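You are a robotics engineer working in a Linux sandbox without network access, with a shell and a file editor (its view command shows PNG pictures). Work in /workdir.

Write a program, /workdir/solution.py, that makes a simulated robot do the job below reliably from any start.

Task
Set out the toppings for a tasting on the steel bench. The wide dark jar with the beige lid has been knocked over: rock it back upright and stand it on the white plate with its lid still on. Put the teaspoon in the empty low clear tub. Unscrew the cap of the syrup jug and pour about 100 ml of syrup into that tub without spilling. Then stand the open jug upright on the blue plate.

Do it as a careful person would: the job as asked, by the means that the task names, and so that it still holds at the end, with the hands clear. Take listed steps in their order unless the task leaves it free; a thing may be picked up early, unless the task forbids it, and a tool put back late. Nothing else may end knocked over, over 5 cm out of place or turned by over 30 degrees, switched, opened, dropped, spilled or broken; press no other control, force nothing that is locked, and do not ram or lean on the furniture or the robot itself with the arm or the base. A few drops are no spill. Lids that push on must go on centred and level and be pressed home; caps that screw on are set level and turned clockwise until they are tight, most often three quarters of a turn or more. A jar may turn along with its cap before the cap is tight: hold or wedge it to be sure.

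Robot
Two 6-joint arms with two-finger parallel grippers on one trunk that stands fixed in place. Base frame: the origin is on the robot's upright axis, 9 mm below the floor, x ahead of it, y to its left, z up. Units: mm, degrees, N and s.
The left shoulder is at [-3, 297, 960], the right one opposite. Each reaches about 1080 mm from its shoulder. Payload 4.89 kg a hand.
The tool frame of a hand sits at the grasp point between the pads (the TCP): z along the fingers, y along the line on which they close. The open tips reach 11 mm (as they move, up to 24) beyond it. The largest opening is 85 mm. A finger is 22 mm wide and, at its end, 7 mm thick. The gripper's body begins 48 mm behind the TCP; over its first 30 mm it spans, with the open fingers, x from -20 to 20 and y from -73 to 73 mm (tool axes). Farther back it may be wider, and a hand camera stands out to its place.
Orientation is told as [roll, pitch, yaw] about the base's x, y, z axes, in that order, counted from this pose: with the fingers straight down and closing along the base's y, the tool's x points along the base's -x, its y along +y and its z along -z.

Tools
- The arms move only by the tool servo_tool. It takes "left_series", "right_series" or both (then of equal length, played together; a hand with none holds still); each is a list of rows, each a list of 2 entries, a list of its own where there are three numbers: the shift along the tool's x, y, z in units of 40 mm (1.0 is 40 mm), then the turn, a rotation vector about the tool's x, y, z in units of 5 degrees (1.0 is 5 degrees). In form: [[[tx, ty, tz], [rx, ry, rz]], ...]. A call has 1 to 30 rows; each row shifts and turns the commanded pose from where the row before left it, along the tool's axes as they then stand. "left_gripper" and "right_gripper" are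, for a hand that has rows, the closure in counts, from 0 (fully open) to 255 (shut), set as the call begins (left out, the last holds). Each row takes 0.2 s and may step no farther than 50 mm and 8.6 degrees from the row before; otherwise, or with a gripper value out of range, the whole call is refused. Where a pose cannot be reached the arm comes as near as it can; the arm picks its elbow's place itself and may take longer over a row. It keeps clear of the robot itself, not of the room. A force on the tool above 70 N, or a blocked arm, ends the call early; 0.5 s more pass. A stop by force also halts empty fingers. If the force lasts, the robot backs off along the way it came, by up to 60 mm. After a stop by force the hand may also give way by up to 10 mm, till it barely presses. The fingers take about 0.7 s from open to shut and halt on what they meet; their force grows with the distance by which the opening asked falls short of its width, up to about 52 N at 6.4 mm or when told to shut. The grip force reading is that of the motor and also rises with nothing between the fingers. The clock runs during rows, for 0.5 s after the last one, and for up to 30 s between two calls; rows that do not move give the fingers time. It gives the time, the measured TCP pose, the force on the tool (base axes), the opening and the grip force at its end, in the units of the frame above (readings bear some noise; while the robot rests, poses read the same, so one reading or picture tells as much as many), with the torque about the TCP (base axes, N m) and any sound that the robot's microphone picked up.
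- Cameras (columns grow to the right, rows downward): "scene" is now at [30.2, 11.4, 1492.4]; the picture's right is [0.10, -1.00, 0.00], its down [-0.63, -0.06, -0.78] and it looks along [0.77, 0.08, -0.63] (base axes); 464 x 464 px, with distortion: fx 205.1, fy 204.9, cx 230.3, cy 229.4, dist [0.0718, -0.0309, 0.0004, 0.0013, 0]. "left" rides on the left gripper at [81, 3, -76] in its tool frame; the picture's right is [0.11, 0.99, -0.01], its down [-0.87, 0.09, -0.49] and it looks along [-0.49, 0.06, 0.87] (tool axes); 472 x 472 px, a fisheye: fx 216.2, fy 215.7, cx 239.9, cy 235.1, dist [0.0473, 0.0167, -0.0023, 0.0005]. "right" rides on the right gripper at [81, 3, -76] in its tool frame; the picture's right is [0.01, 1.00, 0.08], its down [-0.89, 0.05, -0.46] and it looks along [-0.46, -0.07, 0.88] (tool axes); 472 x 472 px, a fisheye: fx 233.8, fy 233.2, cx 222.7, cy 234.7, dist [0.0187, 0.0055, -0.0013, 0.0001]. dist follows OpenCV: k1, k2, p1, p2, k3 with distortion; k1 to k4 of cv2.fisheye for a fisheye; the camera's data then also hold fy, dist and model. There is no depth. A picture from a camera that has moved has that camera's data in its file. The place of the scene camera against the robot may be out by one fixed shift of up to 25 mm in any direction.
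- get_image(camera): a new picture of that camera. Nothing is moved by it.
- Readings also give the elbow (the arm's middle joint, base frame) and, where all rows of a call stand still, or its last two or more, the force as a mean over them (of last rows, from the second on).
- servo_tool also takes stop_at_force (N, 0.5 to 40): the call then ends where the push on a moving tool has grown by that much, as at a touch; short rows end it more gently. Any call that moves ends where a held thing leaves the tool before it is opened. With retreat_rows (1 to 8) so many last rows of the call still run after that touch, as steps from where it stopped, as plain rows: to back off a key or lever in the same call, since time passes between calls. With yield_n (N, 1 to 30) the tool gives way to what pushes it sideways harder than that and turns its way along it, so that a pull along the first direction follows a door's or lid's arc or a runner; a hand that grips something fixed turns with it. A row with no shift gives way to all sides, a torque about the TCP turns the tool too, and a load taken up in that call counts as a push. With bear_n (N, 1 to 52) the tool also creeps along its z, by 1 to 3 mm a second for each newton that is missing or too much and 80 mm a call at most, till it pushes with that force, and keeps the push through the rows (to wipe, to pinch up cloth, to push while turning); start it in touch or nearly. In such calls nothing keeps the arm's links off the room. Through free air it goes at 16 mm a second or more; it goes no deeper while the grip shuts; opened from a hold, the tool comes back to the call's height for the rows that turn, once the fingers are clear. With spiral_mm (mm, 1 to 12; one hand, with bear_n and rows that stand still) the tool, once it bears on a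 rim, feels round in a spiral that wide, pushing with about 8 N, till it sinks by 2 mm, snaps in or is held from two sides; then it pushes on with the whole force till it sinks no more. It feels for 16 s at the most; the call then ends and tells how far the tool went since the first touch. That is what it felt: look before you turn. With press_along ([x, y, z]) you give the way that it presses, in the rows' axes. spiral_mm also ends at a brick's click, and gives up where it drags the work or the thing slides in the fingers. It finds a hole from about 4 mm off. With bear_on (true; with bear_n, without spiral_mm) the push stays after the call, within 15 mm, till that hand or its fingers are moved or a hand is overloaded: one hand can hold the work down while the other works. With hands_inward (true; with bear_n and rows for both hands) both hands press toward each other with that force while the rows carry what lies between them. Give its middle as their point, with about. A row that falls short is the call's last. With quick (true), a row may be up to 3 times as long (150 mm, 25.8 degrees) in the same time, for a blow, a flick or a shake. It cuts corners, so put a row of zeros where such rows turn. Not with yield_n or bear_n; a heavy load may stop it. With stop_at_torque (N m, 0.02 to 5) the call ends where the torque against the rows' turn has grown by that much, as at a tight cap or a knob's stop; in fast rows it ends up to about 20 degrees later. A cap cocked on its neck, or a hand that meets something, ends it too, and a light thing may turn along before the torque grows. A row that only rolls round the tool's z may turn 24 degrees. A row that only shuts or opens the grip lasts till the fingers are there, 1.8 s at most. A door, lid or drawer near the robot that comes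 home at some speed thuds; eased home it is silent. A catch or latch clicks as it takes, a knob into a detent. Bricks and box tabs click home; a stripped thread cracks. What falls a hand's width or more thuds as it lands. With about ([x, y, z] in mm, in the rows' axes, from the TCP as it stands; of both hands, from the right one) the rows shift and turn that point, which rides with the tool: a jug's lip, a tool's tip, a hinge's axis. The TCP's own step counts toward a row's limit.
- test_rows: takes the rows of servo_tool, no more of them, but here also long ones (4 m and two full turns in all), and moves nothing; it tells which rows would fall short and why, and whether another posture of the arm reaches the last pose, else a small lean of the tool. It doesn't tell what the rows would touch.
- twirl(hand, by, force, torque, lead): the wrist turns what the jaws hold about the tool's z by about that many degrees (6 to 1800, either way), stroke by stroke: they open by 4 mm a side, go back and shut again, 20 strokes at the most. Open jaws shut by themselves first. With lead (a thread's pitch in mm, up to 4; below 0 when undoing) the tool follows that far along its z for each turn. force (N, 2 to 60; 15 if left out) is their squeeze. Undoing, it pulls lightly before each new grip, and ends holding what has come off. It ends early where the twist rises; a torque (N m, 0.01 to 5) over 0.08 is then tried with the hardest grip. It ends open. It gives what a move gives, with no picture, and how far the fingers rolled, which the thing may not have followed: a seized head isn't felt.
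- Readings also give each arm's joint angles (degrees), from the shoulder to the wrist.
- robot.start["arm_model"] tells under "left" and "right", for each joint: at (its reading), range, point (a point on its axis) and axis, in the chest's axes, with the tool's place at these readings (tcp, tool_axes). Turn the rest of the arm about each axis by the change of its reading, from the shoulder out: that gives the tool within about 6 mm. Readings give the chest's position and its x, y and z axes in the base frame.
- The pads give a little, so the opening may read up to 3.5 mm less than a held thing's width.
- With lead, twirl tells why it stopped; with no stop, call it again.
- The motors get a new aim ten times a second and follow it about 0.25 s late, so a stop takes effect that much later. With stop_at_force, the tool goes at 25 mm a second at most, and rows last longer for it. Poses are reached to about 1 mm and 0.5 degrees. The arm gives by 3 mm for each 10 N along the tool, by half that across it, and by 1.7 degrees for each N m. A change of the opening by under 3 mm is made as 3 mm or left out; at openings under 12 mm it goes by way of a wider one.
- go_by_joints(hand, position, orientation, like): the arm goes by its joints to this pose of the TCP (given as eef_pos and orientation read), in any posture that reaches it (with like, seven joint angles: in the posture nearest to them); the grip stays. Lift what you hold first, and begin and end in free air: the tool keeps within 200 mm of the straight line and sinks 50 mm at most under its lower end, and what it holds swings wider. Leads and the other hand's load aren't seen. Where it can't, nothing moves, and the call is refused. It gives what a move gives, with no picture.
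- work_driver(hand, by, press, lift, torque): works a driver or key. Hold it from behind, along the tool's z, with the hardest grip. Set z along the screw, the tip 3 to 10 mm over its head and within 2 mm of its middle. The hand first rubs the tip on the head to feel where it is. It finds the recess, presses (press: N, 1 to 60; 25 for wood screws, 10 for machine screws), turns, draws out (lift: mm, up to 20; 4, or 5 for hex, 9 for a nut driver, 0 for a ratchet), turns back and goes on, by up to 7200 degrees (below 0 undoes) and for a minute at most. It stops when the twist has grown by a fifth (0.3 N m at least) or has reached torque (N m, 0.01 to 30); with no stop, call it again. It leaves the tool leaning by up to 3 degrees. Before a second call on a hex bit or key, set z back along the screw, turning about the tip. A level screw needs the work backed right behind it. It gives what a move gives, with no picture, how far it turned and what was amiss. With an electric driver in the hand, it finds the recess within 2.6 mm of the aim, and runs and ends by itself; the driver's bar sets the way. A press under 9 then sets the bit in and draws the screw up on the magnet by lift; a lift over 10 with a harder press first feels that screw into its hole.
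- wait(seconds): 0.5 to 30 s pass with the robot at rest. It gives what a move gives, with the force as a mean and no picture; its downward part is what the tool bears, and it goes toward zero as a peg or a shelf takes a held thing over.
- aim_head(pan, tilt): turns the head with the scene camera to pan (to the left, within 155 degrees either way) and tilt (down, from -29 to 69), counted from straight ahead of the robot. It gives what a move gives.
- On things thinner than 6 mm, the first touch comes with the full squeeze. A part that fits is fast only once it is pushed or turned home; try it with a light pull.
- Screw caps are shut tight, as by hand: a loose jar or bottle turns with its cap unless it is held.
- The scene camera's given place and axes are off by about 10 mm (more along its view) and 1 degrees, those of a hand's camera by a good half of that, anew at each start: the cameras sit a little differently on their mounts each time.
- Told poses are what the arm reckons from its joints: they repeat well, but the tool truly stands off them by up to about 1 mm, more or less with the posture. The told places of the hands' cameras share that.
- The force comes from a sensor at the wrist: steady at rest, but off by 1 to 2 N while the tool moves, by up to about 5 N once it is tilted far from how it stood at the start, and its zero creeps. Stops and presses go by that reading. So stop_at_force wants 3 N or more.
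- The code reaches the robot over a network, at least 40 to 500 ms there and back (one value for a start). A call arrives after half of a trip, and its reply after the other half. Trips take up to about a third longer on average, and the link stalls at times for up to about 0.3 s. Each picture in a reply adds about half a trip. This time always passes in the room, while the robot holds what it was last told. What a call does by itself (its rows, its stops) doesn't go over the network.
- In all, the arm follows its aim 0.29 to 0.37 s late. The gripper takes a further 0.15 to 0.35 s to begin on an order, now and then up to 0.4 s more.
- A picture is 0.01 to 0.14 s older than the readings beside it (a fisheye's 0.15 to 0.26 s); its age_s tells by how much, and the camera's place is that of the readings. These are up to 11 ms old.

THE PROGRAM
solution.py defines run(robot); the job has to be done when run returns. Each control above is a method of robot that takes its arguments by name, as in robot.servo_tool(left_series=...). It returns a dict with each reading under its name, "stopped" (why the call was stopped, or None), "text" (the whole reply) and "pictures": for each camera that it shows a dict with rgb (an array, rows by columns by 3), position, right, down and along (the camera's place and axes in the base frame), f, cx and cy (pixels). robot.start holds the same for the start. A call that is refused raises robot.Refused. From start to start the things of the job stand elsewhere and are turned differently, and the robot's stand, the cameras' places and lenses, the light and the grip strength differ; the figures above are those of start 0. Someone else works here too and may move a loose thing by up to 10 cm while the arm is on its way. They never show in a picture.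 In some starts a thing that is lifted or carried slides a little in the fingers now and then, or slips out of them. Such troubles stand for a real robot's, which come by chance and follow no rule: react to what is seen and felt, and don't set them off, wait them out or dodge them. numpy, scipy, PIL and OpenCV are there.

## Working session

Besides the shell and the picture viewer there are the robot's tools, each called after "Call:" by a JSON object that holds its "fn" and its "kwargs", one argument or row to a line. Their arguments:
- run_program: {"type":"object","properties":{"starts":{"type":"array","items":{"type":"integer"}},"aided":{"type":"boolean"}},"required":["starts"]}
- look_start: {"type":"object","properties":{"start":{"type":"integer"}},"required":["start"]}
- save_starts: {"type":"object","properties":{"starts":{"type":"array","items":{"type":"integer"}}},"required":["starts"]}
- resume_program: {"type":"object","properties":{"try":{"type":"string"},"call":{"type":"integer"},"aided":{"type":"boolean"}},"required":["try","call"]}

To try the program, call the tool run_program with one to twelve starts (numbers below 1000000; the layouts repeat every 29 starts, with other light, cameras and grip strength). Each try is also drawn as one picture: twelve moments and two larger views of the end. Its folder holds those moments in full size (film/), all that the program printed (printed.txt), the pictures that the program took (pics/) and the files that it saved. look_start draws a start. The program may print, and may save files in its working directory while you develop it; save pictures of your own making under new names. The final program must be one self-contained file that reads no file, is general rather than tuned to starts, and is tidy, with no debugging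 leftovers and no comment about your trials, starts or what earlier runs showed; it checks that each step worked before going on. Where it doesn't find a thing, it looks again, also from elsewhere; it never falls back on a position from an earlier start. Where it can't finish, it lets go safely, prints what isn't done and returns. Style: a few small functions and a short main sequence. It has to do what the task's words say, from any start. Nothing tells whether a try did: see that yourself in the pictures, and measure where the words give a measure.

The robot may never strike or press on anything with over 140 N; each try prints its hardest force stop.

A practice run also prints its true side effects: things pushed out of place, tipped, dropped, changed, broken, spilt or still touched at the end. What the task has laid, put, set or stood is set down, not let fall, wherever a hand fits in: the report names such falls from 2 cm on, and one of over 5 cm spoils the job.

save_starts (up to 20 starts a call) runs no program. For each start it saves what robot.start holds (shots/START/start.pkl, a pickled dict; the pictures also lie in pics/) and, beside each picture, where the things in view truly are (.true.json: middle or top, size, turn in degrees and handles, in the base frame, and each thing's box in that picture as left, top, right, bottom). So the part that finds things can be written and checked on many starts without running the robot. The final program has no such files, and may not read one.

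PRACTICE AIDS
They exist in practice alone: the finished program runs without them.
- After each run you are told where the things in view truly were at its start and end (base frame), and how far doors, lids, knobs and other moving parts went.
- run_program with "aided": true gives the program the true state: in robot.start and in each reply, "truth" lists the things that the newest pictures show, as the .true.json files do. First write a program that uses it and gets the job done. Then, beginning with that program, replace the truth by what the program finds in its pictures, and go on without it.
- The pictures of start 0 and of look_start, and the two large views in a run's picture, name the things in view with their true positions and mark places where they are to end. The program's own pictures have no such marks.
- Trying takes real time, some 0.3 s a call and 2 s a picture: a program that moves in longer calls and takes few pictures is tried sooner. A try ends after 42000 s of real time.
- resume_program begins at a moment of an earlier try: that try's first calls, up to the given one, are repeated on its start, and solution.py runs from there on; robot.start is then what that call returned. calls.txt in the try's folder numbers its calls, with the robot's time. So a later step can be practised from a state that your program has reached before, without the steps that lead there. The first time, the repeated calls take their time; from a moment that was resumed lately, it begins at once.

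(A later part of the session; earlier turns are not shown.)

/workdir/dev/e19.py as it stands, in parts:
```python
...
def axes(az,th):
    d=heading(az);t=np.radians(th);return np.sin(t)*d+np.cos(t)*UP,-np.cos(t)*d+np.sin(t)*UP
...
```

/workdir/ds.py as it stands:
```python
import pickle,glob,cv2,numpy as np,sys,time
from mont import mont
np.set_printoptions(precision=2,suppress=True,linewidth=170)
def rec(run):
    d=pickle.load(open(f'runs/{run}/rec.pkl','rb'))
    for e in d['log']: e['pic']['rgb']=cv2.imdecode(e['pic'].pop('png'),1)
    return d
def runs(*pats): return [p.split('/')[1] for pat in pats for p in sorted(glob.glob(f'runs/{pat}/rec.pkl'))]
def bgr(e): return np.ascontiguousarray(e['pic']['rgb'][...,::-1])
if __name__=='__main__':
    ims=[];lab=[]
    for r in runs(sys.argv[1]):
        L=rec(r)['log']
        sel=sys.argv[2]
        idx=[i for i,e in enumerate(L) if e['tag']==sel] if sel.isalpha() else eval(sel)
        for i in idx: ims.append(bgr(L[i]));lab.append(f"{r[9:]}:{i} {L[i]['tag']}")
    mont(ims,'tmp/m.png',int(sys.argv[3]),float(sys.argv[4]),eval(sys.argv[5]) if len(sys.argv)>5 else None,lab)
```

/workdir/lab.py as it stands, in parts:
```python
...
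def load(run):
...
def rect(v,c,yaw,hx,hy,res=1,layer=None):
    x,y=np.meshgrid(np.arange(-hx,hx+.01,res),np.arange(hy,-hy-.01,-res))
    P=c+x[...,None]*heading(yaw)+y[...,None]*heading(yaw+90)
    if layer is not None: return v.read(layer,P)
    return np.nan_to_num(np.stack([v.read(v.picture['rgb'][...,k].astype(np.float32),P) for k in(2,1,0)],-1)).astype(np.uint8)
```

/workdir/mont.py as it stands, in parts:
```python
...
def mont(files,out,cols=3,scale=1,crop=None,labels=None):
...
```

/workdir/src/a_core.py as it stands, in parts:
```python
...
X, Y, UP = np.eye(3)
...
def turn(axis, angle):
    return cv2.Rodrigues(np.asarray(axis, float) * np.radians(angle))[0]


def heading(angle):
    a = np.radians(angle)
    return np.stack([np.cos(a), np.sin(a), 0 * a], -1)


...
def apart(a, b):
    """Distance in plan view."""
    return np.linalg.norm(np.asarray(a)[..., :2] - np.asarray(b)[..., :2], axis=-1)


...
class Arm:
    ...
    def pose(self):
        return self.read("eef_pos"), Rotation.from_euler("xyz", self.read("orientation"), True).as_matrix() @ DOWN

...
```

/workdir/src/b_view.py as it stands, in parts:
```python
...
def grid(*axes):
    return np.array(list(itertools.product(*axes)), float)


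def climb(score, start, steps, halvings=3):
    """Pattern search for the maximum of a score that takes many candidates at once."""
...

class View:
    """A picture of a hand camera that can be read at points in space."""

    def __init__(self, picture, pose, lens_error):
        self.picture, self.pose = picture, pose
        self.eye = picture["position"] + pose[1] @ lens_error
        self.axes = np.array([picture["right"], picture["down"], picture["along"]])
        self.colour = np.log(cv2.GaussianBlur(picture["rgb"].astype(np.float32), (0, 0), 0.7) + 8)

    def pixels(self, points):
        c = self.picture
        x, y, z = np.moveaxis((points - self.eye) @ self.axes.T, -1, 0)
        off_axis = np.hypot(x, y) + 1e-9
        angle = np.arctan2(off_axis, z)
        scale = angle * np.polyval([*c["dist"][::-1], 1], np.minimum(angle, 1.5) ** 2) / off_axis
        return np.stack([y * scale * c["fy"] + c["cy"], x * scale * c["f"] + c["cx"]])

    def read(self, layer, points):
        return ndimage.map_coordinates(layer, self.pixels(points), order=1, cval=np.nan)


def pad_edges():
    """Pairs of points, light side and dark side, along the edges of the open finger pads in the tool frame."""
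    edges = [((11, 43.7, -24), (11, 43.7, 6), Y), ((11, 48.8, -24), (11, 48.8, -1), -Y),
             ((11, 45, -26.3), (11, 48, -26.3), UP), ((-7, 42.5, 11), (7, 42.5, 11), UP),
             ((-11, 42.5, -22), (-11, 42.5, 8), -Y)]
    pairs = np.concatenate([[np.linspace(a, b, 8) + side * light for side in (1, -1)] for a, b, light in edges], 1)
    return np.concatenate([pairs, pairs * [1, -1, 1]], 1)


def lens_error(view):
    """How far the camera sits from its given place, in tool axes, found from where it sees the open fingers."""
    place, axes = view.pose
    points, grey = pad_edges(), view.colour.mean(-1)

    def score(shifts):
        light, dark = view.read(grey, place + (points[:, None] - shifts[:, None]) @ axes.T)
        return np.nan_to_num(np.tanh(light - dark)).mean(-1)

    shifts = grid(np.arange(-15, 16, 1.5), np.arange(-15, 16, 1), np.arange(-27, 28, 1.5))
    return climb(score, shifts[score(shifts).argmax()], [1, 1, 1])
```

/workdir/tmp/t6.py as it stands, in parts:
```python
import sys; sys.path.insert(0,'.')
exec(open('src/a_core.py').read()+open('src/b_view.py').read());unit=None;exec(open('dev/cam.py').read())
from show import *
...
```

```bash
cd /workdir && python3 - <<'EOF'
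s=open('src/b_view.py').read()
a=s.index('class View:');b=s.index('def pad_edges')
s=s[:a]+'''class View:
    """A picture of a hand camera, split into layers that can be read at points in space."""

    def __init__(self, picture, pose, lens_error):
        self.picture, self.pose = picture, pose
        self.eye = picture["position"] + pose[1] @ lens_error
        self.axes = np.array([picture["right"], picture["down"], picture["along"]])
        r, g, b = cv2.split(np.log(cv2.GaussianBlur(picture["rgb"].astype(np.float32), (0, 0), 0.7) + 8))
        self.grey, self.red, self.yellow = (r + g + b) / 3, r - g, g - b
        self.blue, self.dark = -self.yellow, -self.grey
        self.lines = cv2.morphologyEx(self.grey, cv2.MORPH_TOPHAT, np.ones((7, 7)))
        bend = abs(self.grey - cv2.GaussianBlur(self.grey, (0, 0), 1.5))
        self.grain = np.log(cv2.GaussianBlur(bend, (0, 0), 1) + 0.004)

    def pixels(self, points):
        c = self.picture
        x, y, z = np.tensordot(self.axes, points - self.eye, (1, -1)).astype(np.float32)
        off_axis = np.hypot(x, y) + 1e-6
        angle = np.arctan2(off_axis, z)
        scale = angle * np.polyval(np.float32([*c["dist"][::-1], 1]), np.minimum(angle, 1.5) ** 2) / off_axis
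        return np.float32(x * scale * c["f"] + c["cx"]), np.float32(y * scale * c["fy"] + c["cy"])

    def read(self, layer, points):
        """The layer's values where the points appear; NaN outside the picture."""
        columns, rows = self.pixels(points.reshape(-1, *points.shape[-2:]))
        return cv2.remap(layer, columns, rows, cv2.INTER_LINEAR, borderValue=np.nan).reshape(points.shape[:-1])

    def contrast(self, layer, inside, outside, full):
        """From -1 to 1: how far the layer is higher at the inside points than at their outside partners."""
        return np.nan_to_num(np.tanh((self.read(layer, inside) - self.read(layer, outside)) / full)).mean(-1)

    def edge(self, layer, points, outward, full):
        return self.contrast(layer, points - outward, points + outward, full)


'''+s[b:]
s=s.replace('''    points, grey = pad_edges(), view.colour.mean(-1)

    def score(shifts):
        light, dark = view.read(grey, place + (points[:, None] - shifts[:, None]) @ axes.T)
        return np.nan_to_num(np.tanh(light - dark)).mean(-1)
''','''
    def score(shifts):
        light, dark = place + (pad_edges()[:, None] - shifts[:, None]) @ axes.T
        return view.contrast(view.grey, light, dark, 1)
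''')
open('src/b_view.py','w').write(s)
EOF
cat > src/c_find.py <<'EOF'


# ---------------------------------------------------------------- what the things look like
# Each function scores many guesses at once: `at` is where the thing stands, `ahead` the way it points,
# and `blur` how far the guess may be off.

ROUND = heading(np.arange(0, 360, 10))
BOTH = np.array([1, -1])[:, None, None, None]


def unit(vectors):
    return vectors / np.linalg.norm(vectors, axis=-1, keepdims=True)


def along(first, last, count):
    return np.linspace(first, last, count)[:, None]


def disc(view, layer, centre, radius, blur, full):
    return view.edge(layer, centre + radius * ROUND, blur * ROUND, full)


def flanks(view, layer, centres, axis, radius, blur, full):
    """Contrast along the two straight outlines of a round body."""
    ray = centres - view.eye
    across = BOTH * unit(np.cross(axis, ray))
    return view.edge(layer, centres + radius * across, blur * across, full).mean(0)


def white_plate(view, at, ahead, blur):
    plain = np.nan_to_num(view.read(view.grey, at + 6 * UP + 45 * ROUND).std(-1), nan=1)
    return disc(view, view.grey, at + 19 * UP, 100, blur, 0.4) - plain


def blue_plate(view, at, ahead, blur):
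    return disc(view, view.blue, at + 19 * UP, 100, blur, 0.5)


def tub(view, at, ahead, blur):
    rim = at + 59 * UP + 49 * ROUND
    lines = cv2.dilate(view.lines, np.ones((3, 3))) if blur > 3 else view.lines
    rise = view.read(lines, rim) - view.read(view.lines, rim + BOTH * (blur + 4) * ROUND).max(0)
    return np.nan_to_num(np.tanh(rise / 0.15)).mean(-1)


def cap(view, at, ahead, blur):
    near = (ROUND * (view.eye - at)).sum(-1, keepdims=True) > 20.5
    outline = at + 20.5 * ROUND + np.where(near, 0, 20) * UP
    return view.edge(view.red, outline, blur * ROUND, 0.7)


def capped_jug(view, at, ahead, blur):
    return cap(view, at + 189 * UP, ahead, blur)


def standing_jar(view, at, ahead, blur):
    near = (ROUND * (view.eye - at)).sum(-1, keepdims=True) > 40.5
    outline = at + 40.5 * ROUND + np.where(near, 134, 155) * UP
    return view.edge(beige(view), outline, blur * ROUND, 0.6)


def beige(view):
    return np.exp(-((view.yellow - 0.42) / 0.25) ** 2 - ((view.red - 0.15) / 0.2) ** 2) * (view.grey > 3.9)


def lying_jar(view, at, ahead, blur):
    centre = at + 46 * UP
    across = unit(np.cross(ahead, view.eye - centre))
    upper, angles = np.cross(across, ahead), along(0.3, np.pi - 0.3, 8)
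    lid = flanks(view, beige(view), centre + along(-6, 6, 3) * ahead, ahead, 40.5, blur, 0.6)
    for end in (ahead, -ahead):
        hidden = np.sign(10.5 - (end * (view.eye - centre)).sum(-1, keepdims=True))
        radial = np.cos(angles) * across + hidden * np.sin(angles) * upper
        lid += view.edge(beige(view), centre + 10.5 * end + 40.5 * radial, blur * (end + radial * (hidden < 0)), 0.6)
    body = flanks(view, view.dark, centre + along(45, 135, 10) * ahead, ahead, 46, blur, 0.8)
    return np.minimum(lid / 3, body) / 2 + (lid / 3 + body) / 4


def spoon(view, at, ahead, blur):
    across = BOTH * np.cross(UP, ahead)
    handle = at - along(30, 112, 14) * ahead + along(12, 3, 14) * UP
    rise = view.read(view.grain, handle) - view.read(view.grain, handle + 16 * across).max(0)
    return (np.nan_to_num(np.tanh(rise)).mean(-1) + bowl(view, at, ahead, blur)) / 2


def bowl(view, at, ahead, blur):
    return view.contrast(view.grain, at + 9 * UP + 12 * ROUND, at + 9 * UP + 34 * ROUND, 1.5)
EOF
cat > tmp/t3.py <<'EOF'
exec(open('lab.py').read())
def sc(model,v,z0,blur):
    return lambda c: model(v,np.c_[c[:,:2],np.full(len(c),z0)][:,None],heading(c[:,2:3]),blur)
E={}
for r in runs('031_*'):
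    V,T=load(r);z0=T['z0'];pan=T['pan']
    for n,model,idx in(('white',white_plate,(0,8)),('blue',blue_plate,(1,)),('tub',tub,(2,5)),('jug',capped_jug,(1,6)),('jar',lying_jar if T['jar'][2]>45 else standing_jar,(0,7)),('spoon',spoon,(2,3,4))):
        p,yaw=T[n][:2]
        if n=='spoon':p=p+47*heading(yaw)
        for i in idx:
            c=np.r_[p[:2],yaw]
            for blur in(4,2):
                c,s=climb(sc(model,V[i],z0,blur),c,[blur,blur,blur*(n in('jar','spoon'))])
            d=np.r_[c[:2]-p[:2],0]
            E.setdefault((n,i),[]).append([d@heading(pan),d@heading(pan+90),c[2]-yaw,s])
for k,e in E.items():
    e=np.array(e);print(k,'med',np.median(e,0));
    for j in range(4):
        if abs(e[:,j]).max()>0:print('     ',e[:,j].round(1 if j<3 else 2))
EOF
time python3 tmp/t3.py
```

```text
('white', 0) med [-0.24 -0.95  0.    0.72]
      [-2.7 -1.2  7.7 -4.7  4.  -3.5  2.1  0.7  3.  -1.9 -3.1  2.9]
      [-1.2 -4.3  2.8  3.3 -0.3 -0.7 -4.   1.3  1.3 -2.4 -3.6 -5.1]
      [ 0.74  0.77  0.7  -0.64  0.69  0.76  0.71 -0.55  0.75  0.8   0.66  0.73]
('white', 8) med [ 0.88 -1.22  0.    0.83]
      [-0.4  3.3  0.4  1.   1.4  2.7  0.7  2.5  1.3 -2.1  0.  -1.4]
      [-0.7 -1.7 -2.  -3.5 -4.9 -3.5  0.3  1.5  3.3  1.7 -0.2 -3.4]
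      [0.82 0.86 0.79 0.86 0.78 0.84 0.85 0.72 0.84 0.84 0.79 0.76]
('blue', 1) med [ 0.31 -2.26  0.    0.49]
      [-6.   1.3  0.2 -3.7  2.3 -1.8  6.5 -0.   0.4 -3.4  3.2  1. ]
      [-1.3 -3.2  4.  -6.6  3.3 -3.7 -1.9  0.5  2.5 -2.6 -5.9 -4.2]
      [0.37 0.54 0.49 0.5  0.42 0.37 0.48 0.64 0.55 0.56 0.47 0.39]
('tub', 2) med [ 0.48 -1.9   0.    0.76]
      [-1.4  2.   1.9 -4.3  0.2 -0.   3.8  0.5  0.5 -0.4  0.9  3.6]
      [-1.  -2.2  6.4 -5.5  2.2 -3.2 -1.9  2.3  3.  -1.9 -6.2 -3.5]
      [0.79 0.89 0.68 0.87 0.67 0.88 0.69 0.72 0.63 0.94 0.94 0.35]
('tub', 5) med [ 0.71 -0.88  0.    0.95]
      [-0.4  0.8  2.4 -1.6  1.1  0.7  3.   0.5  0.2 -1.4  1.9  0.7]
      [-0.3 -1.2  2.4 -2.7  1.2 -1.5 -1.7  0.3  1.5 -0.5 -3.4 -1.9]
      [0.92 0.97 0.94 0.97 0.87 0.95 0.91 0.95 0.93 0.98 0.96 0.96]
('jug', 1) med [ 0.21 -0.65  0.    0.53]
      [-0.  -0.5  7.1 -1.5  2.4 -0.3  4.3 -0.5  0.5  0.4 -0.9  1.3]
      [-0.4 -1.5  6.3 -2.2  1.6 -3.2 -0.2 -0.3  1.4 -0.9 -5.  -2.7]
      [0.57 0.49 0.41 0.59 0.79 0.45 0.42 0.67 0.66 0.4  0.42 0.78]
('jug', 6) med [ 0.1  -0.39  0.    0.71]
      [ 0.2  0.3  0.9  0.  -0.3 -0.2  0.5 -0.2  1.2 -0.3 -1.8  1.2]
      [-0.5 -1.  -1.1 -1.  -0.7  0.5 -0.2 -0.3  1.1  0.2  0.4 -1.2]
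      [0.78 0.72 0.69 0.73 0.74 0.69 0.69 0.74 0.66 0.81 0.69 0.67]
('jar', 0) med [ 0.02  0.28 -1.88  0.32]
      [-2.6 -2.   8.  -2.3  5.3 -3.7  3.   1.5  3.9 -1.6 -1.5  2.7]
      [ 3.1 -0.   0.3  3.6  0.6  0.3 -1.2  1.5  0.7  0.2 -1.5 -3.8]
      [ 2.5  2.5  0.  -2.  -2.8 -3.2 -2.  -0.5 -2.2 -2.  -1.8  0.2]
      [0.21 0.31 0.3  0.33 0.35 0.35 0.28 0.34 0.33 0.32 0.28 0.4 ]
('jar', 7) med [ 1.31 -0.52 -1.25  0.43]
      [ 0.4  1.8  1.7  0.4  1.2  1.   0.5  2.5  1.4 -0.7  2.   1.8]
      [-0.  -1.7 -0.9 -2.9 -3.4 -3.3  0.8  1.   0.8  2.7 -0.2 -1.2]
      [-3.  -4.5  0.  -1.8 -2.  -1.5 -2.5  1.  -0.5 -0.5  0.  -1. ]
      [0.38 0.45 0.76 0.44 0.38 0.42 0.34 0.29 0.4  0.44 0.52 0.46]
('spoon', 2) med [ 0.78 -2.76 -1.12  0.82]
      [-11.7   4.   -2.6  -3.9   4.2   1.4   6.   -1.8   2.4   0.1   5.9   0. ]
      [ -3.3  -9.    2.9  -5.    1.9 -10.    0.6   5.7   9.   -2.3  -4.1  -5.3]
      [-4.2 -1.5  0.5  0.2 -4.8 -3.  -0.8  1.5 -3.  -1.5  0.   1.2]
      [0.73 0.62 0.86 0.8  0.82 0.75 0.88 0.91 0.85 0.89 0.81 0.83]
('spoon', 3) med [-2.61 -0.89 -1.5   0.91]
      [-4.  -3.8 -2.9 -6.9  1.4 -5.   8.5  1.8  0.8 -3.8 -2.3 -1.4]
      [-4.2  0.5  1.4  0.2  2.1 -3.5 -0.1 -8.   0.1 -1.7 -7.1 -2.1]
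      [-2.  -3.   0.5 -0.8 -3.  -1.2 -5.   3.2 -2.8 -1.8  1.2  2.8]
      [0.85 0.88 0.91 0.85 0.93 0.84 0.91 0.92 0.91 0.9  0.93 0.85]
('spoon', 4) med [-3.08 -1.42  0.    0.93]
      [ 2.7 -5.7 -6.   2.8 -1.7 -7.8  1.  -0.7 -0.8 -5.9 -6.3 -4.5]
      [-5.7 -0.5  0.4 -5.7  0.9 -3.7 -1.2 -0.  -0.4 -3.8 -7.7 -1.6]
      [ 0.  -1.2  0.   0.8  1.   0.8  0.5 -0.2  0.  -2.2  0.  -0.2]
      [0.9  0.89 0.94 0.88 0.96 0.89 0.95 0.91 0.96 0.92 0.94 0.94]
real	0m2.117s
user	0m2.251s
sys	0m0.064s
```

```bash
cd /workdir && python3 - <<'EOF'
s=open('src/b_view.py').read()
s=s.replace('''        self.grey, self.red, self.yellow = (r + g + b) / 3, r - g, g - b
        self.blue, self.dark = -self.yellow, -self.grey
''','''        self.grey, self.red, self.yellow, self.blue = (r + g + b) / 3, r - g, g - b, b - r
        self.beige = np.exp(-((self.yellow - 0.42) / 0.25) ** 2 - ((self.red - 0.15) / 0.2) ** 2) * (self.grey > 3.9)
''')
open('src/b_view.py','w').write(s)
s=open('src/c_find.py').read()
a=s.index('def beige');b=s.index('def lying_jar')
s=s[:a]+s[b:]
s=s.replace('beige(view)','view.beige').replace('view.dark, centre + along(45, 135, 10) * ahead, ahead, 46, blur, 0.8','view.grey, centre + along(45, 135, 10) * ahead, ahead, 46, blur, -0.8').replace('100, blur, 0.5)','100, blur, 1)')
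s=s[:s.index('def spoon')]+'''def spoon(view, at, ahead, blur):
    across = np.cross(UP, ahead)
    outward = ROUND[:, :1] * ahead + ROUND[:, 1:2] * across
    rim = at + 10 * UP + 12 * outward + 8 * ROUND[:, :1] * ahead
    handle = at - along(30, 112, 14) * ahead + along(13, 3, 14) * UP
    rise = view.read(view.grain, handle) - view.read(view.grain, handle + BOTH * (5 + 2 * blur) * across).max(0)
    bowl = view.contrast(view.grain, rim, rim + (4 + 2 * blur) * outward, 1.5)
    handle = np.nan_to_num(np.tanh(rise / 1.5)).mean(-1)
    return (bowl + handle + np.minimum(bowl, handle)) / 3


def spoon_bowl(view, at, ahead, blur):
    return view.contrast(view.grain, at + 9 * UP + 12 * ROUND, at + 9 * UP + 36 * ROUND, 1.5)


def jar_lid(view, at, ahead, blur):
    return np.nan_to_num(view.read(view.beige, at + 46 * UP + 25 * ROUND)).mean(-1)
'''
open('src/c_find.py','w').write(s)
EOF
python3 tmp/t3.py | tail -15
cat > tmp/t4.py <<'EOF'
exec(open('lab.py').read())
def sc(model,v,z0,blur):
    return lambda c: model(v,np.c_[c[:,:2],np.full(len(c),z0)][:,None],heading(c[:,2:3]),blur)
def search(v,model,cue,spots,z0,step,K):
    s=sc(cue or model,v,z0,step)(spots);out=[]
    for k in range(K):
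        c=spots[s.argmax()].copy();s[apart(spots,c)<40]=-9
        if cue:
            G=c+grid(np.arange(-2,3)*step,np.arange(-2,3)*step,np.arange(0,360,step*.8));c=G[sc(model,v,z0,step)(G).argmax()]
        for blur in(step,4): c,q=climb(sc(model,v,z0,blur),c,[blur,blur,blur*bool(cue)],1)
        out.append((q,c))
    return out
for r in runs('031_*'):
    V,T=load(r);z0=T['z0']+np.random.default_rng(int(r[9:])).uniform(-10,10);pan=T['pan'];print(r[9:],end=' ')
    for n,model,cue,step,K in(('white',white_plate,None,20,3),('blue',blue_plate,None,20,3),('tub',tub,None,6,3),('jug',capped_jug,None,8,3),('jar',lying_jar,jar_lid,12,6),('jaru',standing_jar,None,12,3),('spoon',spoon,spoon_bowl,6,8)):
        p,yaw=T[n[:3] if n=='jaru' else n][:2]
        if n=='spoon':p=p+47*heading(yaw)
        G=grid(np.arange(450,1200,step),np.arange(-750,700,step),[0])@turn(UP,pan).T
        good=[];bad=[]
        for v in V[:3]:
            o=search(v,model,cue,G,z0,step,K)
            good.append(max([q for q,c in o if apart(c,p)<30]+[0]));bad.append(max([q for q,c in o if apart(c,p)>=30]+[0]))
        print(n,' '.join('%2d'%(100*g) for g in good),'/%2d'%(100*max(bad)),end=' | ')
    print()
EOF
time python3 tmp/t4.py
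```

```text
('spoon', 2) med [-0.62 -2.56 -0.5   0.44]
      [-5.9 -2.5 -1.  -1.7  1.7 -2.6  4.3 -0.3  0.8 -2.7  1.2 -0.3]
      [-2.9 -9.3  4.3 -5.3  5.6 -7.7 -0.2  0.7  3.4 -2.2 -7.2 -5.9]
      [-0.5 -0.5  0.2 -0.5 -3.2 -1.   0.   2.5 -2.2 -0.8 -0.5  0.8]
      [0.39 0.26 0.52 0.49 0.36 0.45 0.62 0.66 0.43 0.65 0.4  0.42]
('spoon', 3) med [ 0.97 -1.   -0.25  0.72]
      [-0.7  0.8  2.2 -1.9  1.2 -3.5  3.5  0.8  1.2 -1.7  1.6  3.2]
      [ 0.  -1.5  2.6 -2.9  2.2 -3.5 -1.9 -0.5  2.8 -0.3 -4.5 -3.1]
      [ 1.5 -0.5  0.8 -0.5 -3.  -0.5 -2.2  2.  -1.8  0.   1.2  0.8]
      [0.68 0.72 0.77 0.65 0.74 0.67 0.71 0.74 0.7  0.76 0.82 0.65]
('spoon', 4) med [-0.53 -1.24  0.25  0.83]
      [-1.4  0.  -0.1 -2.2 -0.9 -2.5  3.   0.2 -0.5 -0.9 -0.6  0.2]
      [-1.  -2.   2.3 -2.1  1.3 -1.5 -1.5  0.5  1.8 -0.9 -5.3 -2.8]
      [ 1.  -0.8  0.8 -0.2  0.5  0.8 -0.2  1.2  0.   0.   0.8  0. ]
      [0.77 0.8  0.83 0.66 0.84 0.8  0.84 0.79 0.86 0.86 0.85 0.87]
16 white 88 84 27 /22 | blue 48 58 55 / 0 | Traceback (most recent call last):
  File "/workdir/tmp/t4.py", line 21, in <module>
    o=search(v,model,cue,G,z0,step,K)
  File "/workdir/tmp/t4.py", line 5, in search
    s=sc(cue or model,v,z0,step)(spots);out=[]
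  File "/workdir/tmp/t4.py", line 3, in <lambda>
    return lambda c: model(v,np.c_[c[:,:2],np.full(len(c),z0)][:,None],heading(c[:,2:3]),blur)
                     ~~~~~^^^^^^^^^^^^^^^^^^^^^^^^^^^^^^^^^^^^^^^^^^^^^^^^^^^^^^^^^^^^^^^^^^^^
  File "/workdir/src/c_find.py", line 42, in tub
    rise = view.read(lines, rim) - view.read(view.lines, rim + BOTH * (blur + 4) * ROUND).max(0)
                                   ~~~~~~~~~^^^^^^^^^^^^^^^^^^^^^^^^^^^^^^^^^^^^^^^^^^^^^
  File "/workdir/src/b_view.py", line 48, in read
    return cv2.remap(layer, columns, rows, cv2.INTER_LINEAR, borderValue=np.nan).reshape(points.shape[:-1])
           ~~~~~~~~~^^^^^^^^^^^^^^^^^^^^^^^^^^^^^^^^^^^^^^^^^^^^^^^^^^^^^^^^^^^^
cv2.error: OpenCV(4.12.0) /io/opencv/modules/imgproc/src/imgwarp.cpp:1713: error: (-215:Assertion failed) dst.cols < SHRT_MAX && dst.rows < SHRT_MAX && src.cols < SHRT_MAX && src.rows < SHRT_MAX in function 'remap'


real	0m0.708s
user	0m1.051s
sys	0m0.204s
```

```bash
cd /workdir && sed -i 's|    return lambda c: model(v,np.c_\[c\[:,:2\],np.full(len(c),z0)\]\[:,None\],heading(c\[:,2:3\]),blur)|    return lambda C: np.concatenate([model(v,np.c_[c[:,:2],np.full(len(c),z0)][:,None],heading(c[:,2:3]),blur) for c in np.array_split(C,len(C)//2000+1)])|' tmp/t4.py && time python3 tmp/t4.py
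```

```text
16 white 88 84 27 /22 | blue 48 58 55 / 0 | tub  0 89 90 /50 | jug 31 80 64 /28 | jar 31 58 36 /21 | jaru  0  0  0 /28 | spoon  0 38 53 /67 | 
21 white 85 89  0 /25 | blue 51 70 53 / 0 | tub  0 78 94 /51 | jug 28 72 87 /43 | jar 36 48  0 /20 | jaru  0  0  0 /25 | spoon 53 53 39 /73 | 
25 white 78 59  0 /25 | blue 67 81 72 / 0 | tub 56 96 84 /62 | jug 67 62  0 /32 | jar  0  0  0 /45 | jaru 42 51  0 /46 | spoon  0 67 70 /70 | 
39 white  0 79  0 /36 | blue 56 72 62 / 0 | tub 50 93 94 /48 | jug 45 78 67 /29 | jar 45 30  0 /24 | jaru  0  0  0 /25 | spoon  0 40 63 /71 | 
58 white 81 78  0 /16 | blue 64 64 63 / 0 | tub  0 86 84 /51 | jug 68 91 64 /26 | jar 51 39 22 /20 | jaru  0  0  0 /30 | spoon  0 39 56 /50 | 
59 white 88 85  0 /19 | blue 37 56 61 /16 | tub 48 96 95 /53 | jug 57 68 48 /28 | jar 48 33 19 /29 | jaru  0  0  0 /29 | spoon  0 56 59 /65 | 
60 white 85  0  0 /25 | blue 65 78 70 / 0 | tub  0 91 81 /49 | jug 80 77  0 /27 | jar 45 30 35 /29 | jaru  0  0  0 /29 | spoon 22 43 77 /74 | 
61 white  0  0  0 /28 | blue 68 85 80 / 0 | tub 87 71 89 /49 | jug 89 85  0 /37 | jar 39  0  0 /37 | jaru 29  0  0 /35 | spoon  0 59 81 /77 | 
62 white 87 89  0 /26 | blue 63 75 72 /10 | tub 55 92 87 /56 | jug 56 75 51 /32 | jar 46 30  0 /20 | jaru  0  0  0 /24 | spoon 24 51 64 /69 | 
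63 white 91 81  0 /21 | blue 43 72 64 /28 | tub 94 97 97 /48 | jug 71 63 46 /28 | jar 44 50  0 /22 | jaru  0  0  0 /31 | spoon 30 71 79 /73 | 
64 white 61  0  0 /24 | blue 48 62 49 /15 | tub  0 98 97 /51 | jug 66 58  0 /29 | jar 36 32  0 /31 | jaru  0  0  0 /30 | spoon  0 54 62 /70 | 
71 white 86 84  0 /22 | blue 51 63 75 / 0 | tub  0 89 43 /59 | jug 76 90 69 /35 | jar 65 25  0 /21 | jaru  0  0  0 /27 | spoon  0  0 64 /75 | 
real	0m16.599s
user	0m32.163s
sys	0m0.128s
```

```bash
cd /workdir && cat > tmp/t5.py <<'EOF'
exec(open('lab.py').read())
ims=[]
for r in ['031_start16','031_start25','031_start61','031_start64']:
    V,T=load(r)
    for i in (0,7):
        v=V[i];x,y=[int(a[0]) for a in v.pixels(np.r_[T['jar'][0][:2],T['z0']+(46 if T['jar'][2]>45 else 140)][None]+30*heading(T['jar'][1]))]
        h=50 if i==0 else 90;x=max(x,h);y=max(y,h)
        def cr(a): return cv2.resize(a[y-h:y+h,x-h:x+h],(200,200))
        def g(a,k): return cv2.cvtColor(np.clip(cr(a)*k,0,255).astype(np.uint8),cv2.COLOR_GRAY2BGR)
        ims+=[cr(bgr(v.e)),g(v.beige,255),g(v.yellow,255),g(v.red,255)]
mont(ims,'tmp/m.png',8,1)
EOF
python3 tmp/t5.py
```

```text
(no output)
```

View /workdir/tmp/m.png

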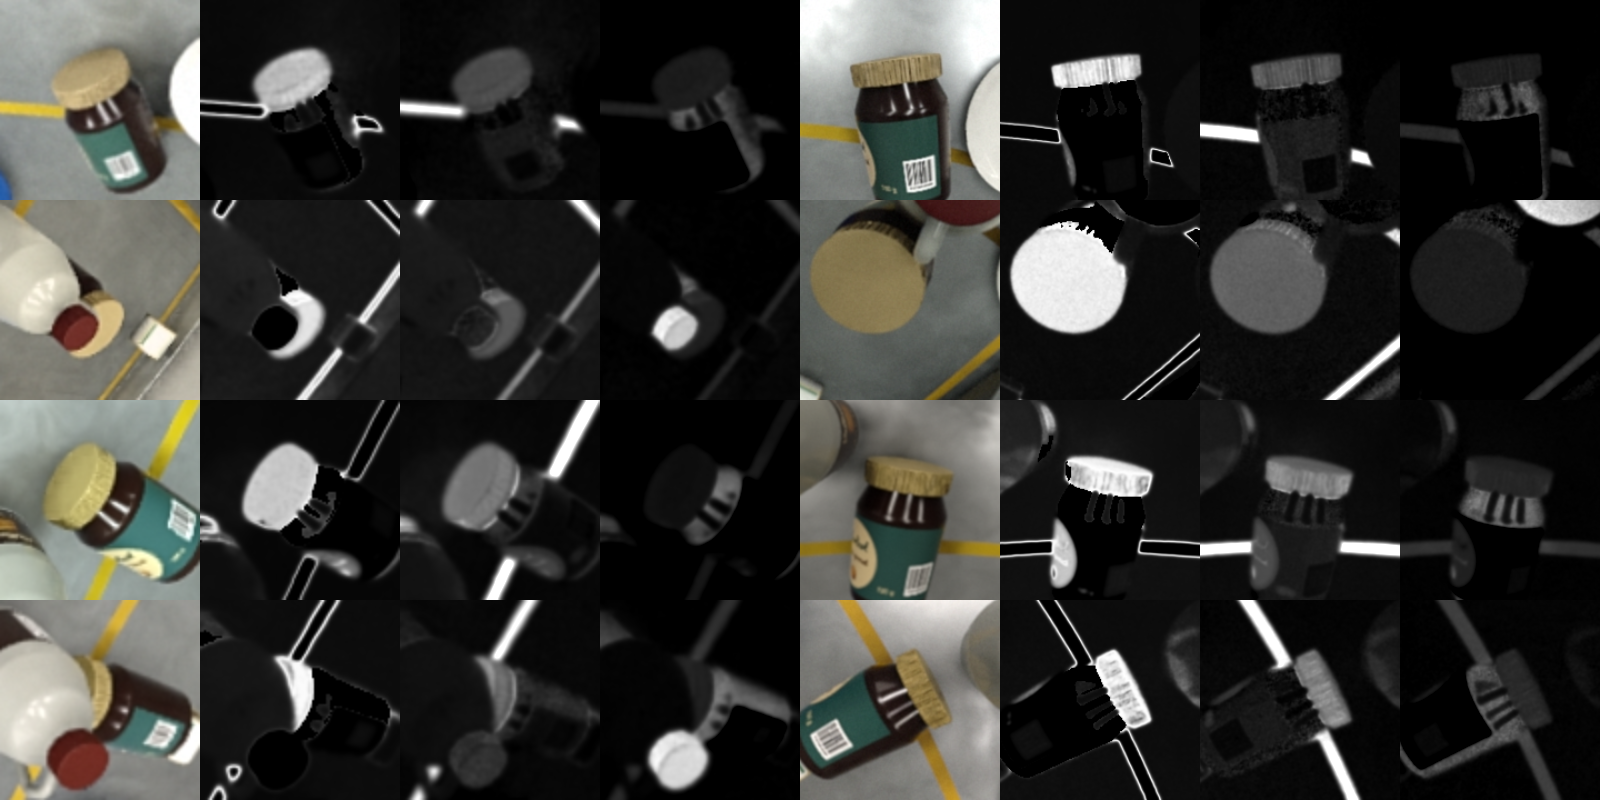

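```bash
cd /workdir && cat > tmp/t5.py <<'EOF'
exec(open('lab.py').read())
ims=[]
for r in ['031_start16','031_start61','031_start64']:
    V,T=load(r)
    for i in (0,7):
        v=V[i];x,y=[int(a[0]) for a in v.pixels(np.r_[T['jar'][0][:2],T['z0']+46][None]+50*heading(T['jar'][1]))]
        h=50 if i==0 else 90;x=max(x,h);y=max(y,h);k=400/(2*h)
        im=cv2.resize(bgr(v.e)[y-h:y+h,x-h:x+h],(400,400))
        old=v.contrast
        def con(l,a,b,f):
            for P,c in((a,(0,255,0)),(b,(0,0,255))):
                for u,w in zip(*v.pixels(P.reshape(-1,3))): cv2.circle(im,(int((u-x+h+.5)*k),int((w-y+h+.5)*k)),1,c,-1)
            o=old(l,a,b,f);print(o.ravel(),end=' ');return o
        v.contrast=con
        lying_jar(v,np.r_[T['jar'][0][:2],T['z0']][None,None],heading(T['jar'][1])[None,None],2.5);print()
        ims+=[im]
mont(ims,'tmp/m.png',3,1)
EOF
python3 tmp/t5.py
```

```text
[0.45 0.52] [0.55] [0.69] [0.05 0.09] 
[0.8 0.9] [0.73] [0.79] [0.27 0.2 ] 
[0.56 0.75] [0.43] [0.8] [ 0.52 -0.08] 
[0.28 0.15] [0.6] [0.76] [ 0.14 -0.07] 
[0.66 0.08] [0.55] [0.13] [0.36 0.09] 
[0.89 0.86] [0.57] [0.55] [0.65 0.39] 
```

View /workdir/tmp/m.png

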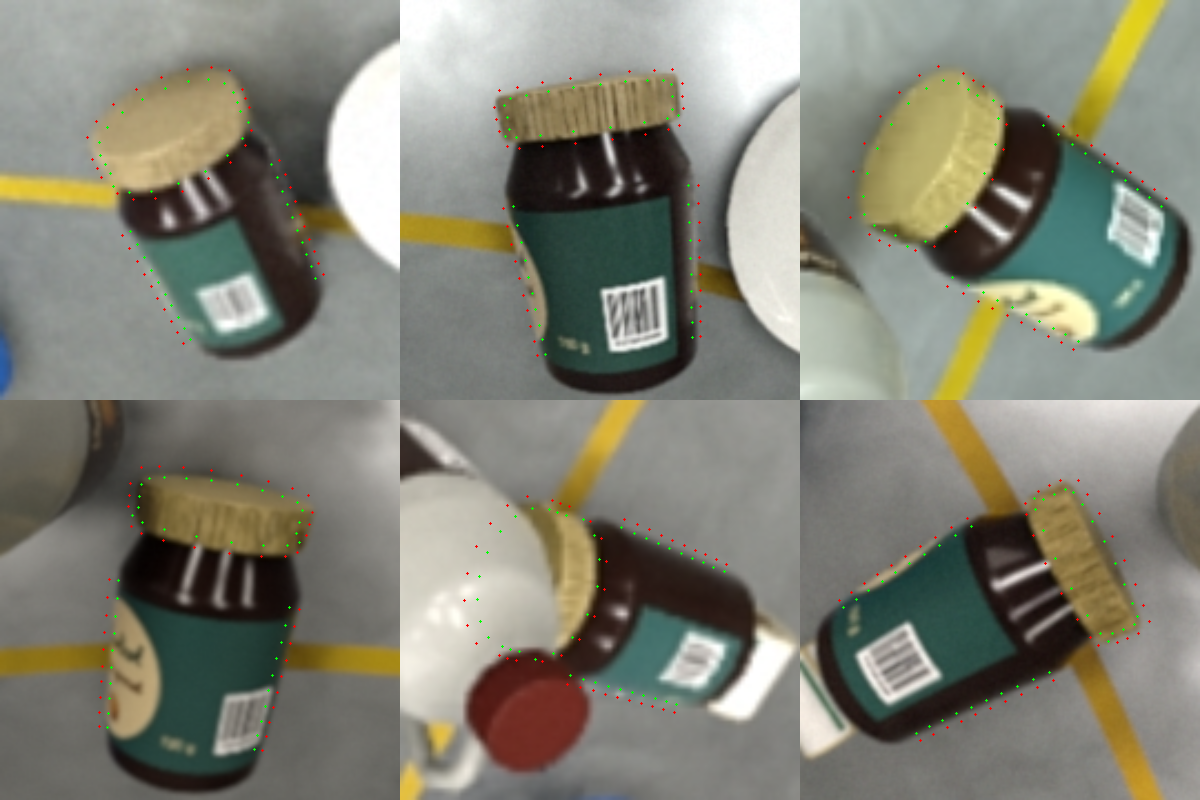

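```bash
cd /workdir && python3 - <<'EOF'
s=open('src/b_view.py').read()
s=s.replace("(self.grey > 3.9)","(self.grey > 3.7)")
s=s.replace('''        self.grain = np.log(cv2.GaussianBlur(bend, (0, 0), 1) + 0.004)
''','''        self.grain = np.log(cv2.GaussianBlur(bend, (0, 0), 1) + 0.004)
        self.grain -= np.median(self.grain[(self.grey > 4.3) & (self.grey < 5.5)])
        self.bare = np.float32((self.grain < 0.7) & (np.hypot(self.red, self.yellow) < 0.3) & (self.grey > 3.7))
''')
open('src/b_view.py','w').write(s)
s=open('src/c_find.py').read()
a=s.index('def lying_jar');b=s.index('def spoon(')
s=s[:a]+'''def lying_jar(view, at, ahead, blur):
    centre = at + 46 * UP
    across = unit(np.cross(ahead, view.eye - centre))
    angles = along(0.2, np.pi - 0.2, 10)
    near = np.cos(angles) * across + np.sin(angles) * np.cross(across, ahead)

    def end(layer, middle, way, radius, full):
        shows = (way * (view.eye - middle)).sum(-1, keepdims=True) > 0
        return view.edge(layer, middle + radius * np.where(shows, -near, near), blur * (way - shows * near), full)

    shoulder = np.nan_to_num(np.tanh(2 * (4.2 - view.read(view.grey, centre + 28 * ahead + 42 * near)))).mean(-1)
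    return np.mean([end(view.beige, centre - 10.5 * ahead, -ahead, 40.5, 0.6),
                    end(view.beige, centre + 10.5 * ahead, ahead, 40.5, 0.6),
                    flanks(view, view.beige, centre + along(-6, 6, 3) * ahead, ahead, 40.5, blur, 0.6),
                    flanks(view, view.grey, centre + along(45, 140, 10) * ahead, ahead, 45, blur + 4, -0.6),
                    end(view.grey, centre + 143 * ahead, ahead, 44, -0.6), shoulder], 0)


'''+s[b:]
s=s.replace('''    return (bowl + handle + np.minimum(bowl, handle)) / 3
''','''    around = np.nan_to_num(view.read(view.bare, at - 45 * ahead + 32 * outward + 55 * ROUND[:, :1] * ahead))
    return (bowl + handle + np.minimum(bowl, handle)) / 3 * around.mean(-1) ** 2
''')
open('src/c_find.py','w').write(s)
s=open('tmp/t4.py').read()
a=s.index("        good=[]")
s=s[:a]+'''        O=[search(v,model,cue,G,z0,step,K) for v in V[:3]]
        C=[(sum(max([q for q,b in o if apart(b,c)<30]+[0]) for o in O),q,c) for o in O for q,c in o]
        good=[x[:2] for x in C if apart(x[2],p)<30]+[(0,0)];bad=[x[:2] for x in C if apart(x[2],p)>=45]
        print(n,'%3d %2d/%3d %2d'%(*np.max(good,0)*100,*np.max(bad,0)*100),end=' | ')
    print()
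'''
open('tmp/t4.py','w').write(s)
EOF
python3 tmp/t3.py | grep -A4 "'jar', 7"; python3 tmp/t4.py
```

```text
('jar', 7) med [ 1.37 -1.08  1.38  0.55]
      [-0.4  2.5  1.9  1.   1.2  1.2  1.5  2.   1.5 -0.8  1.3  1.7]
      [-1.1 -1.5 -1.1 -2.3 -3.6 -2.5  2.   2.5  3.3  3.2 -1.  -3.1]
      [ 0.  -1.8  0.   1.5  1.5  2.2  1.2  1.5  1.5  1.8  0.  -1.5]
      [0.58 0.56 0.8  0.55 0.54 0.57 0.53 0.59 0.54 0.52 0.6  0.54]
16 white 200 88/ 22 22 | Traceback (most recent call last):
  File "/workdir/tmp/t4.py", line 22, in <module>
    print(n,'%3d %2d/%3d %2d'%(*np.max(good,0)*100,*np.max(bad,0)*100),end=' | ')
                                                    ~~~~~~^^^^^^^
    return _wrapreduction(a, np.maximum, 'max', axis, None, out,
                          keepdims=keepdims, initial=initial, where=where)
    return ufunc.reduce(obj, axis, dtype, out, **passkwargs)
           ~~~~~~~~~~~~^^^^^^^^^^^^^^^^^^^^^^^^^^^^^^^^^^^^^
ValueError: zero-size array to reduction operation maximum which has no identity
```

```bash
cd /workdir && sed -i 's/>=45\]$/>=45]+[(0,0)]/' tmp/t4.py && python3 tmp/t4.py
```

```text
16 white 200 88/ 22 22 | blue 162 58/  0  0 | tub 180 90/ 81 50 | jug 176 80/ 28 28 | jar 132 46/  8  8 | jaru   0  0/ 27 27 | spoon  60 41/ 36 36 | 
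21 white 174 89/ 25 25 | blue 175 70/  0  0 | tub 173 94/ 80 51 | jug 187 87/ 43 43 | jar 108 61/ 30 26 | jaru   0  0/ 24 24 | spoon 120 53/ 49 49 | 
25 white 137 78/ 25 25 | blue 221 81/  0  0 | tub 237 96/ 62 62 | jug 130 67/ 32 32 | jar   0  0/ 31 31 | jaru 142 54/ 34 34 | spoon 125 70/ 40 40 | 
39 white  79 79/ 36 36 | blue 190 72/  0  0 | tub 238 94/127 48 | jug 191 78/ 29 29 | jar  99 54/ 33 25 | jaru   0  0/ 25 25 | spoon 104 63/ 40 26 | 
58 white 160 81/ 16 16 | blue 192 64/  0  0 | tub 171 86/ 51 51 | jug 223 91/ 26 26 | jar 140 63/ 21 21 | jaru   0  0/ 30 30 | spoon  79 45/ 52 35 | 
59 white 174 88/ 19 19 | blue 155 61/ 16 16 | tub 241 96/ 53 53 | jug 174 68/ 28 28 | jar 144 61/ 19 19 | jaru   0  0/ 29 29 | spoon 100 54/ 61 37 | 
60 white  85 85/ 25 25 | blue 214 78/  0  0 | tub 173 91/ 49 49 | jug 158 80/ 27 27 | jar 118 47/ 24 24 | jaru   0  0/ 29 29 | spoon 112 76/ 50 50 | 
61 white   0  0/ 28 28 | blue 235 85/  0  0 | tub 248 89/ 49 49 | jug 174 89/ 37 37 | jar  58 58/ 50 26 | jaru  31 31/ 35 35 | spoon 116 74/ 55 48 | 
62 white 177 89/ 42 26 | blue 211 75/ 10 10 | tub 235 92/ 56 56 | jug 183 75/ 32 32 | jar 108 58/ 29 29 | jaru   0  0/ 24 24 | spoon 120 53/ 56 40 | 
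63 white 173 91/ 21 21 | blue 180 72/  0  0 | tub 289 97/ 48 48 | jug 181 71/ 28 28 | jar 127 64/ 30 25 | jaru   0  0/ 31 31 | spoon 152 79/ 37 37 | 
64 white  86 61/ 22 22 | blue 161 62/ 15 15 | tub 195 98/ 84 51 | jug 125 66/ 29 29 | jar 128 43/ 27 27 | jaru   0  0/ 48 32 | spoon  95 61/ 53 31 | 
71 white 170 86/ 22 22 | blue 190 75/  0  0 | tub 132 89/112 59 | jug 237 90/ 35 35 | jar 115 67/ 15 15 | jaru   0  0/ 28 28 | spoon  71 48/ 51 51 | 
```

```bash
cd /workdir && cat > tmp/t5.py <<'EOF'
exec(open('lab.py').read())
ims=[]
for r in runs('031_*'):
    V,T=load(r);v=V[6];c=np.r_[T['jug'][0][:2],T['z0']+183]
    ims.append(rect(v,c,T['jug'][1],70,55,.55))
    ims.append(cv2.cvtColor(np.clip(np.nan_to_num(rect(v,c,T['jug'][1],70,55,.55,v.grain))*100+30,0,255).astype(np.uint8),cv2.COLOR_GRAY2BGR))
mont(ims,'tmp/m.png',6,1)
EOF
python3 tmp/t5.py
```

```text
(no output)
```

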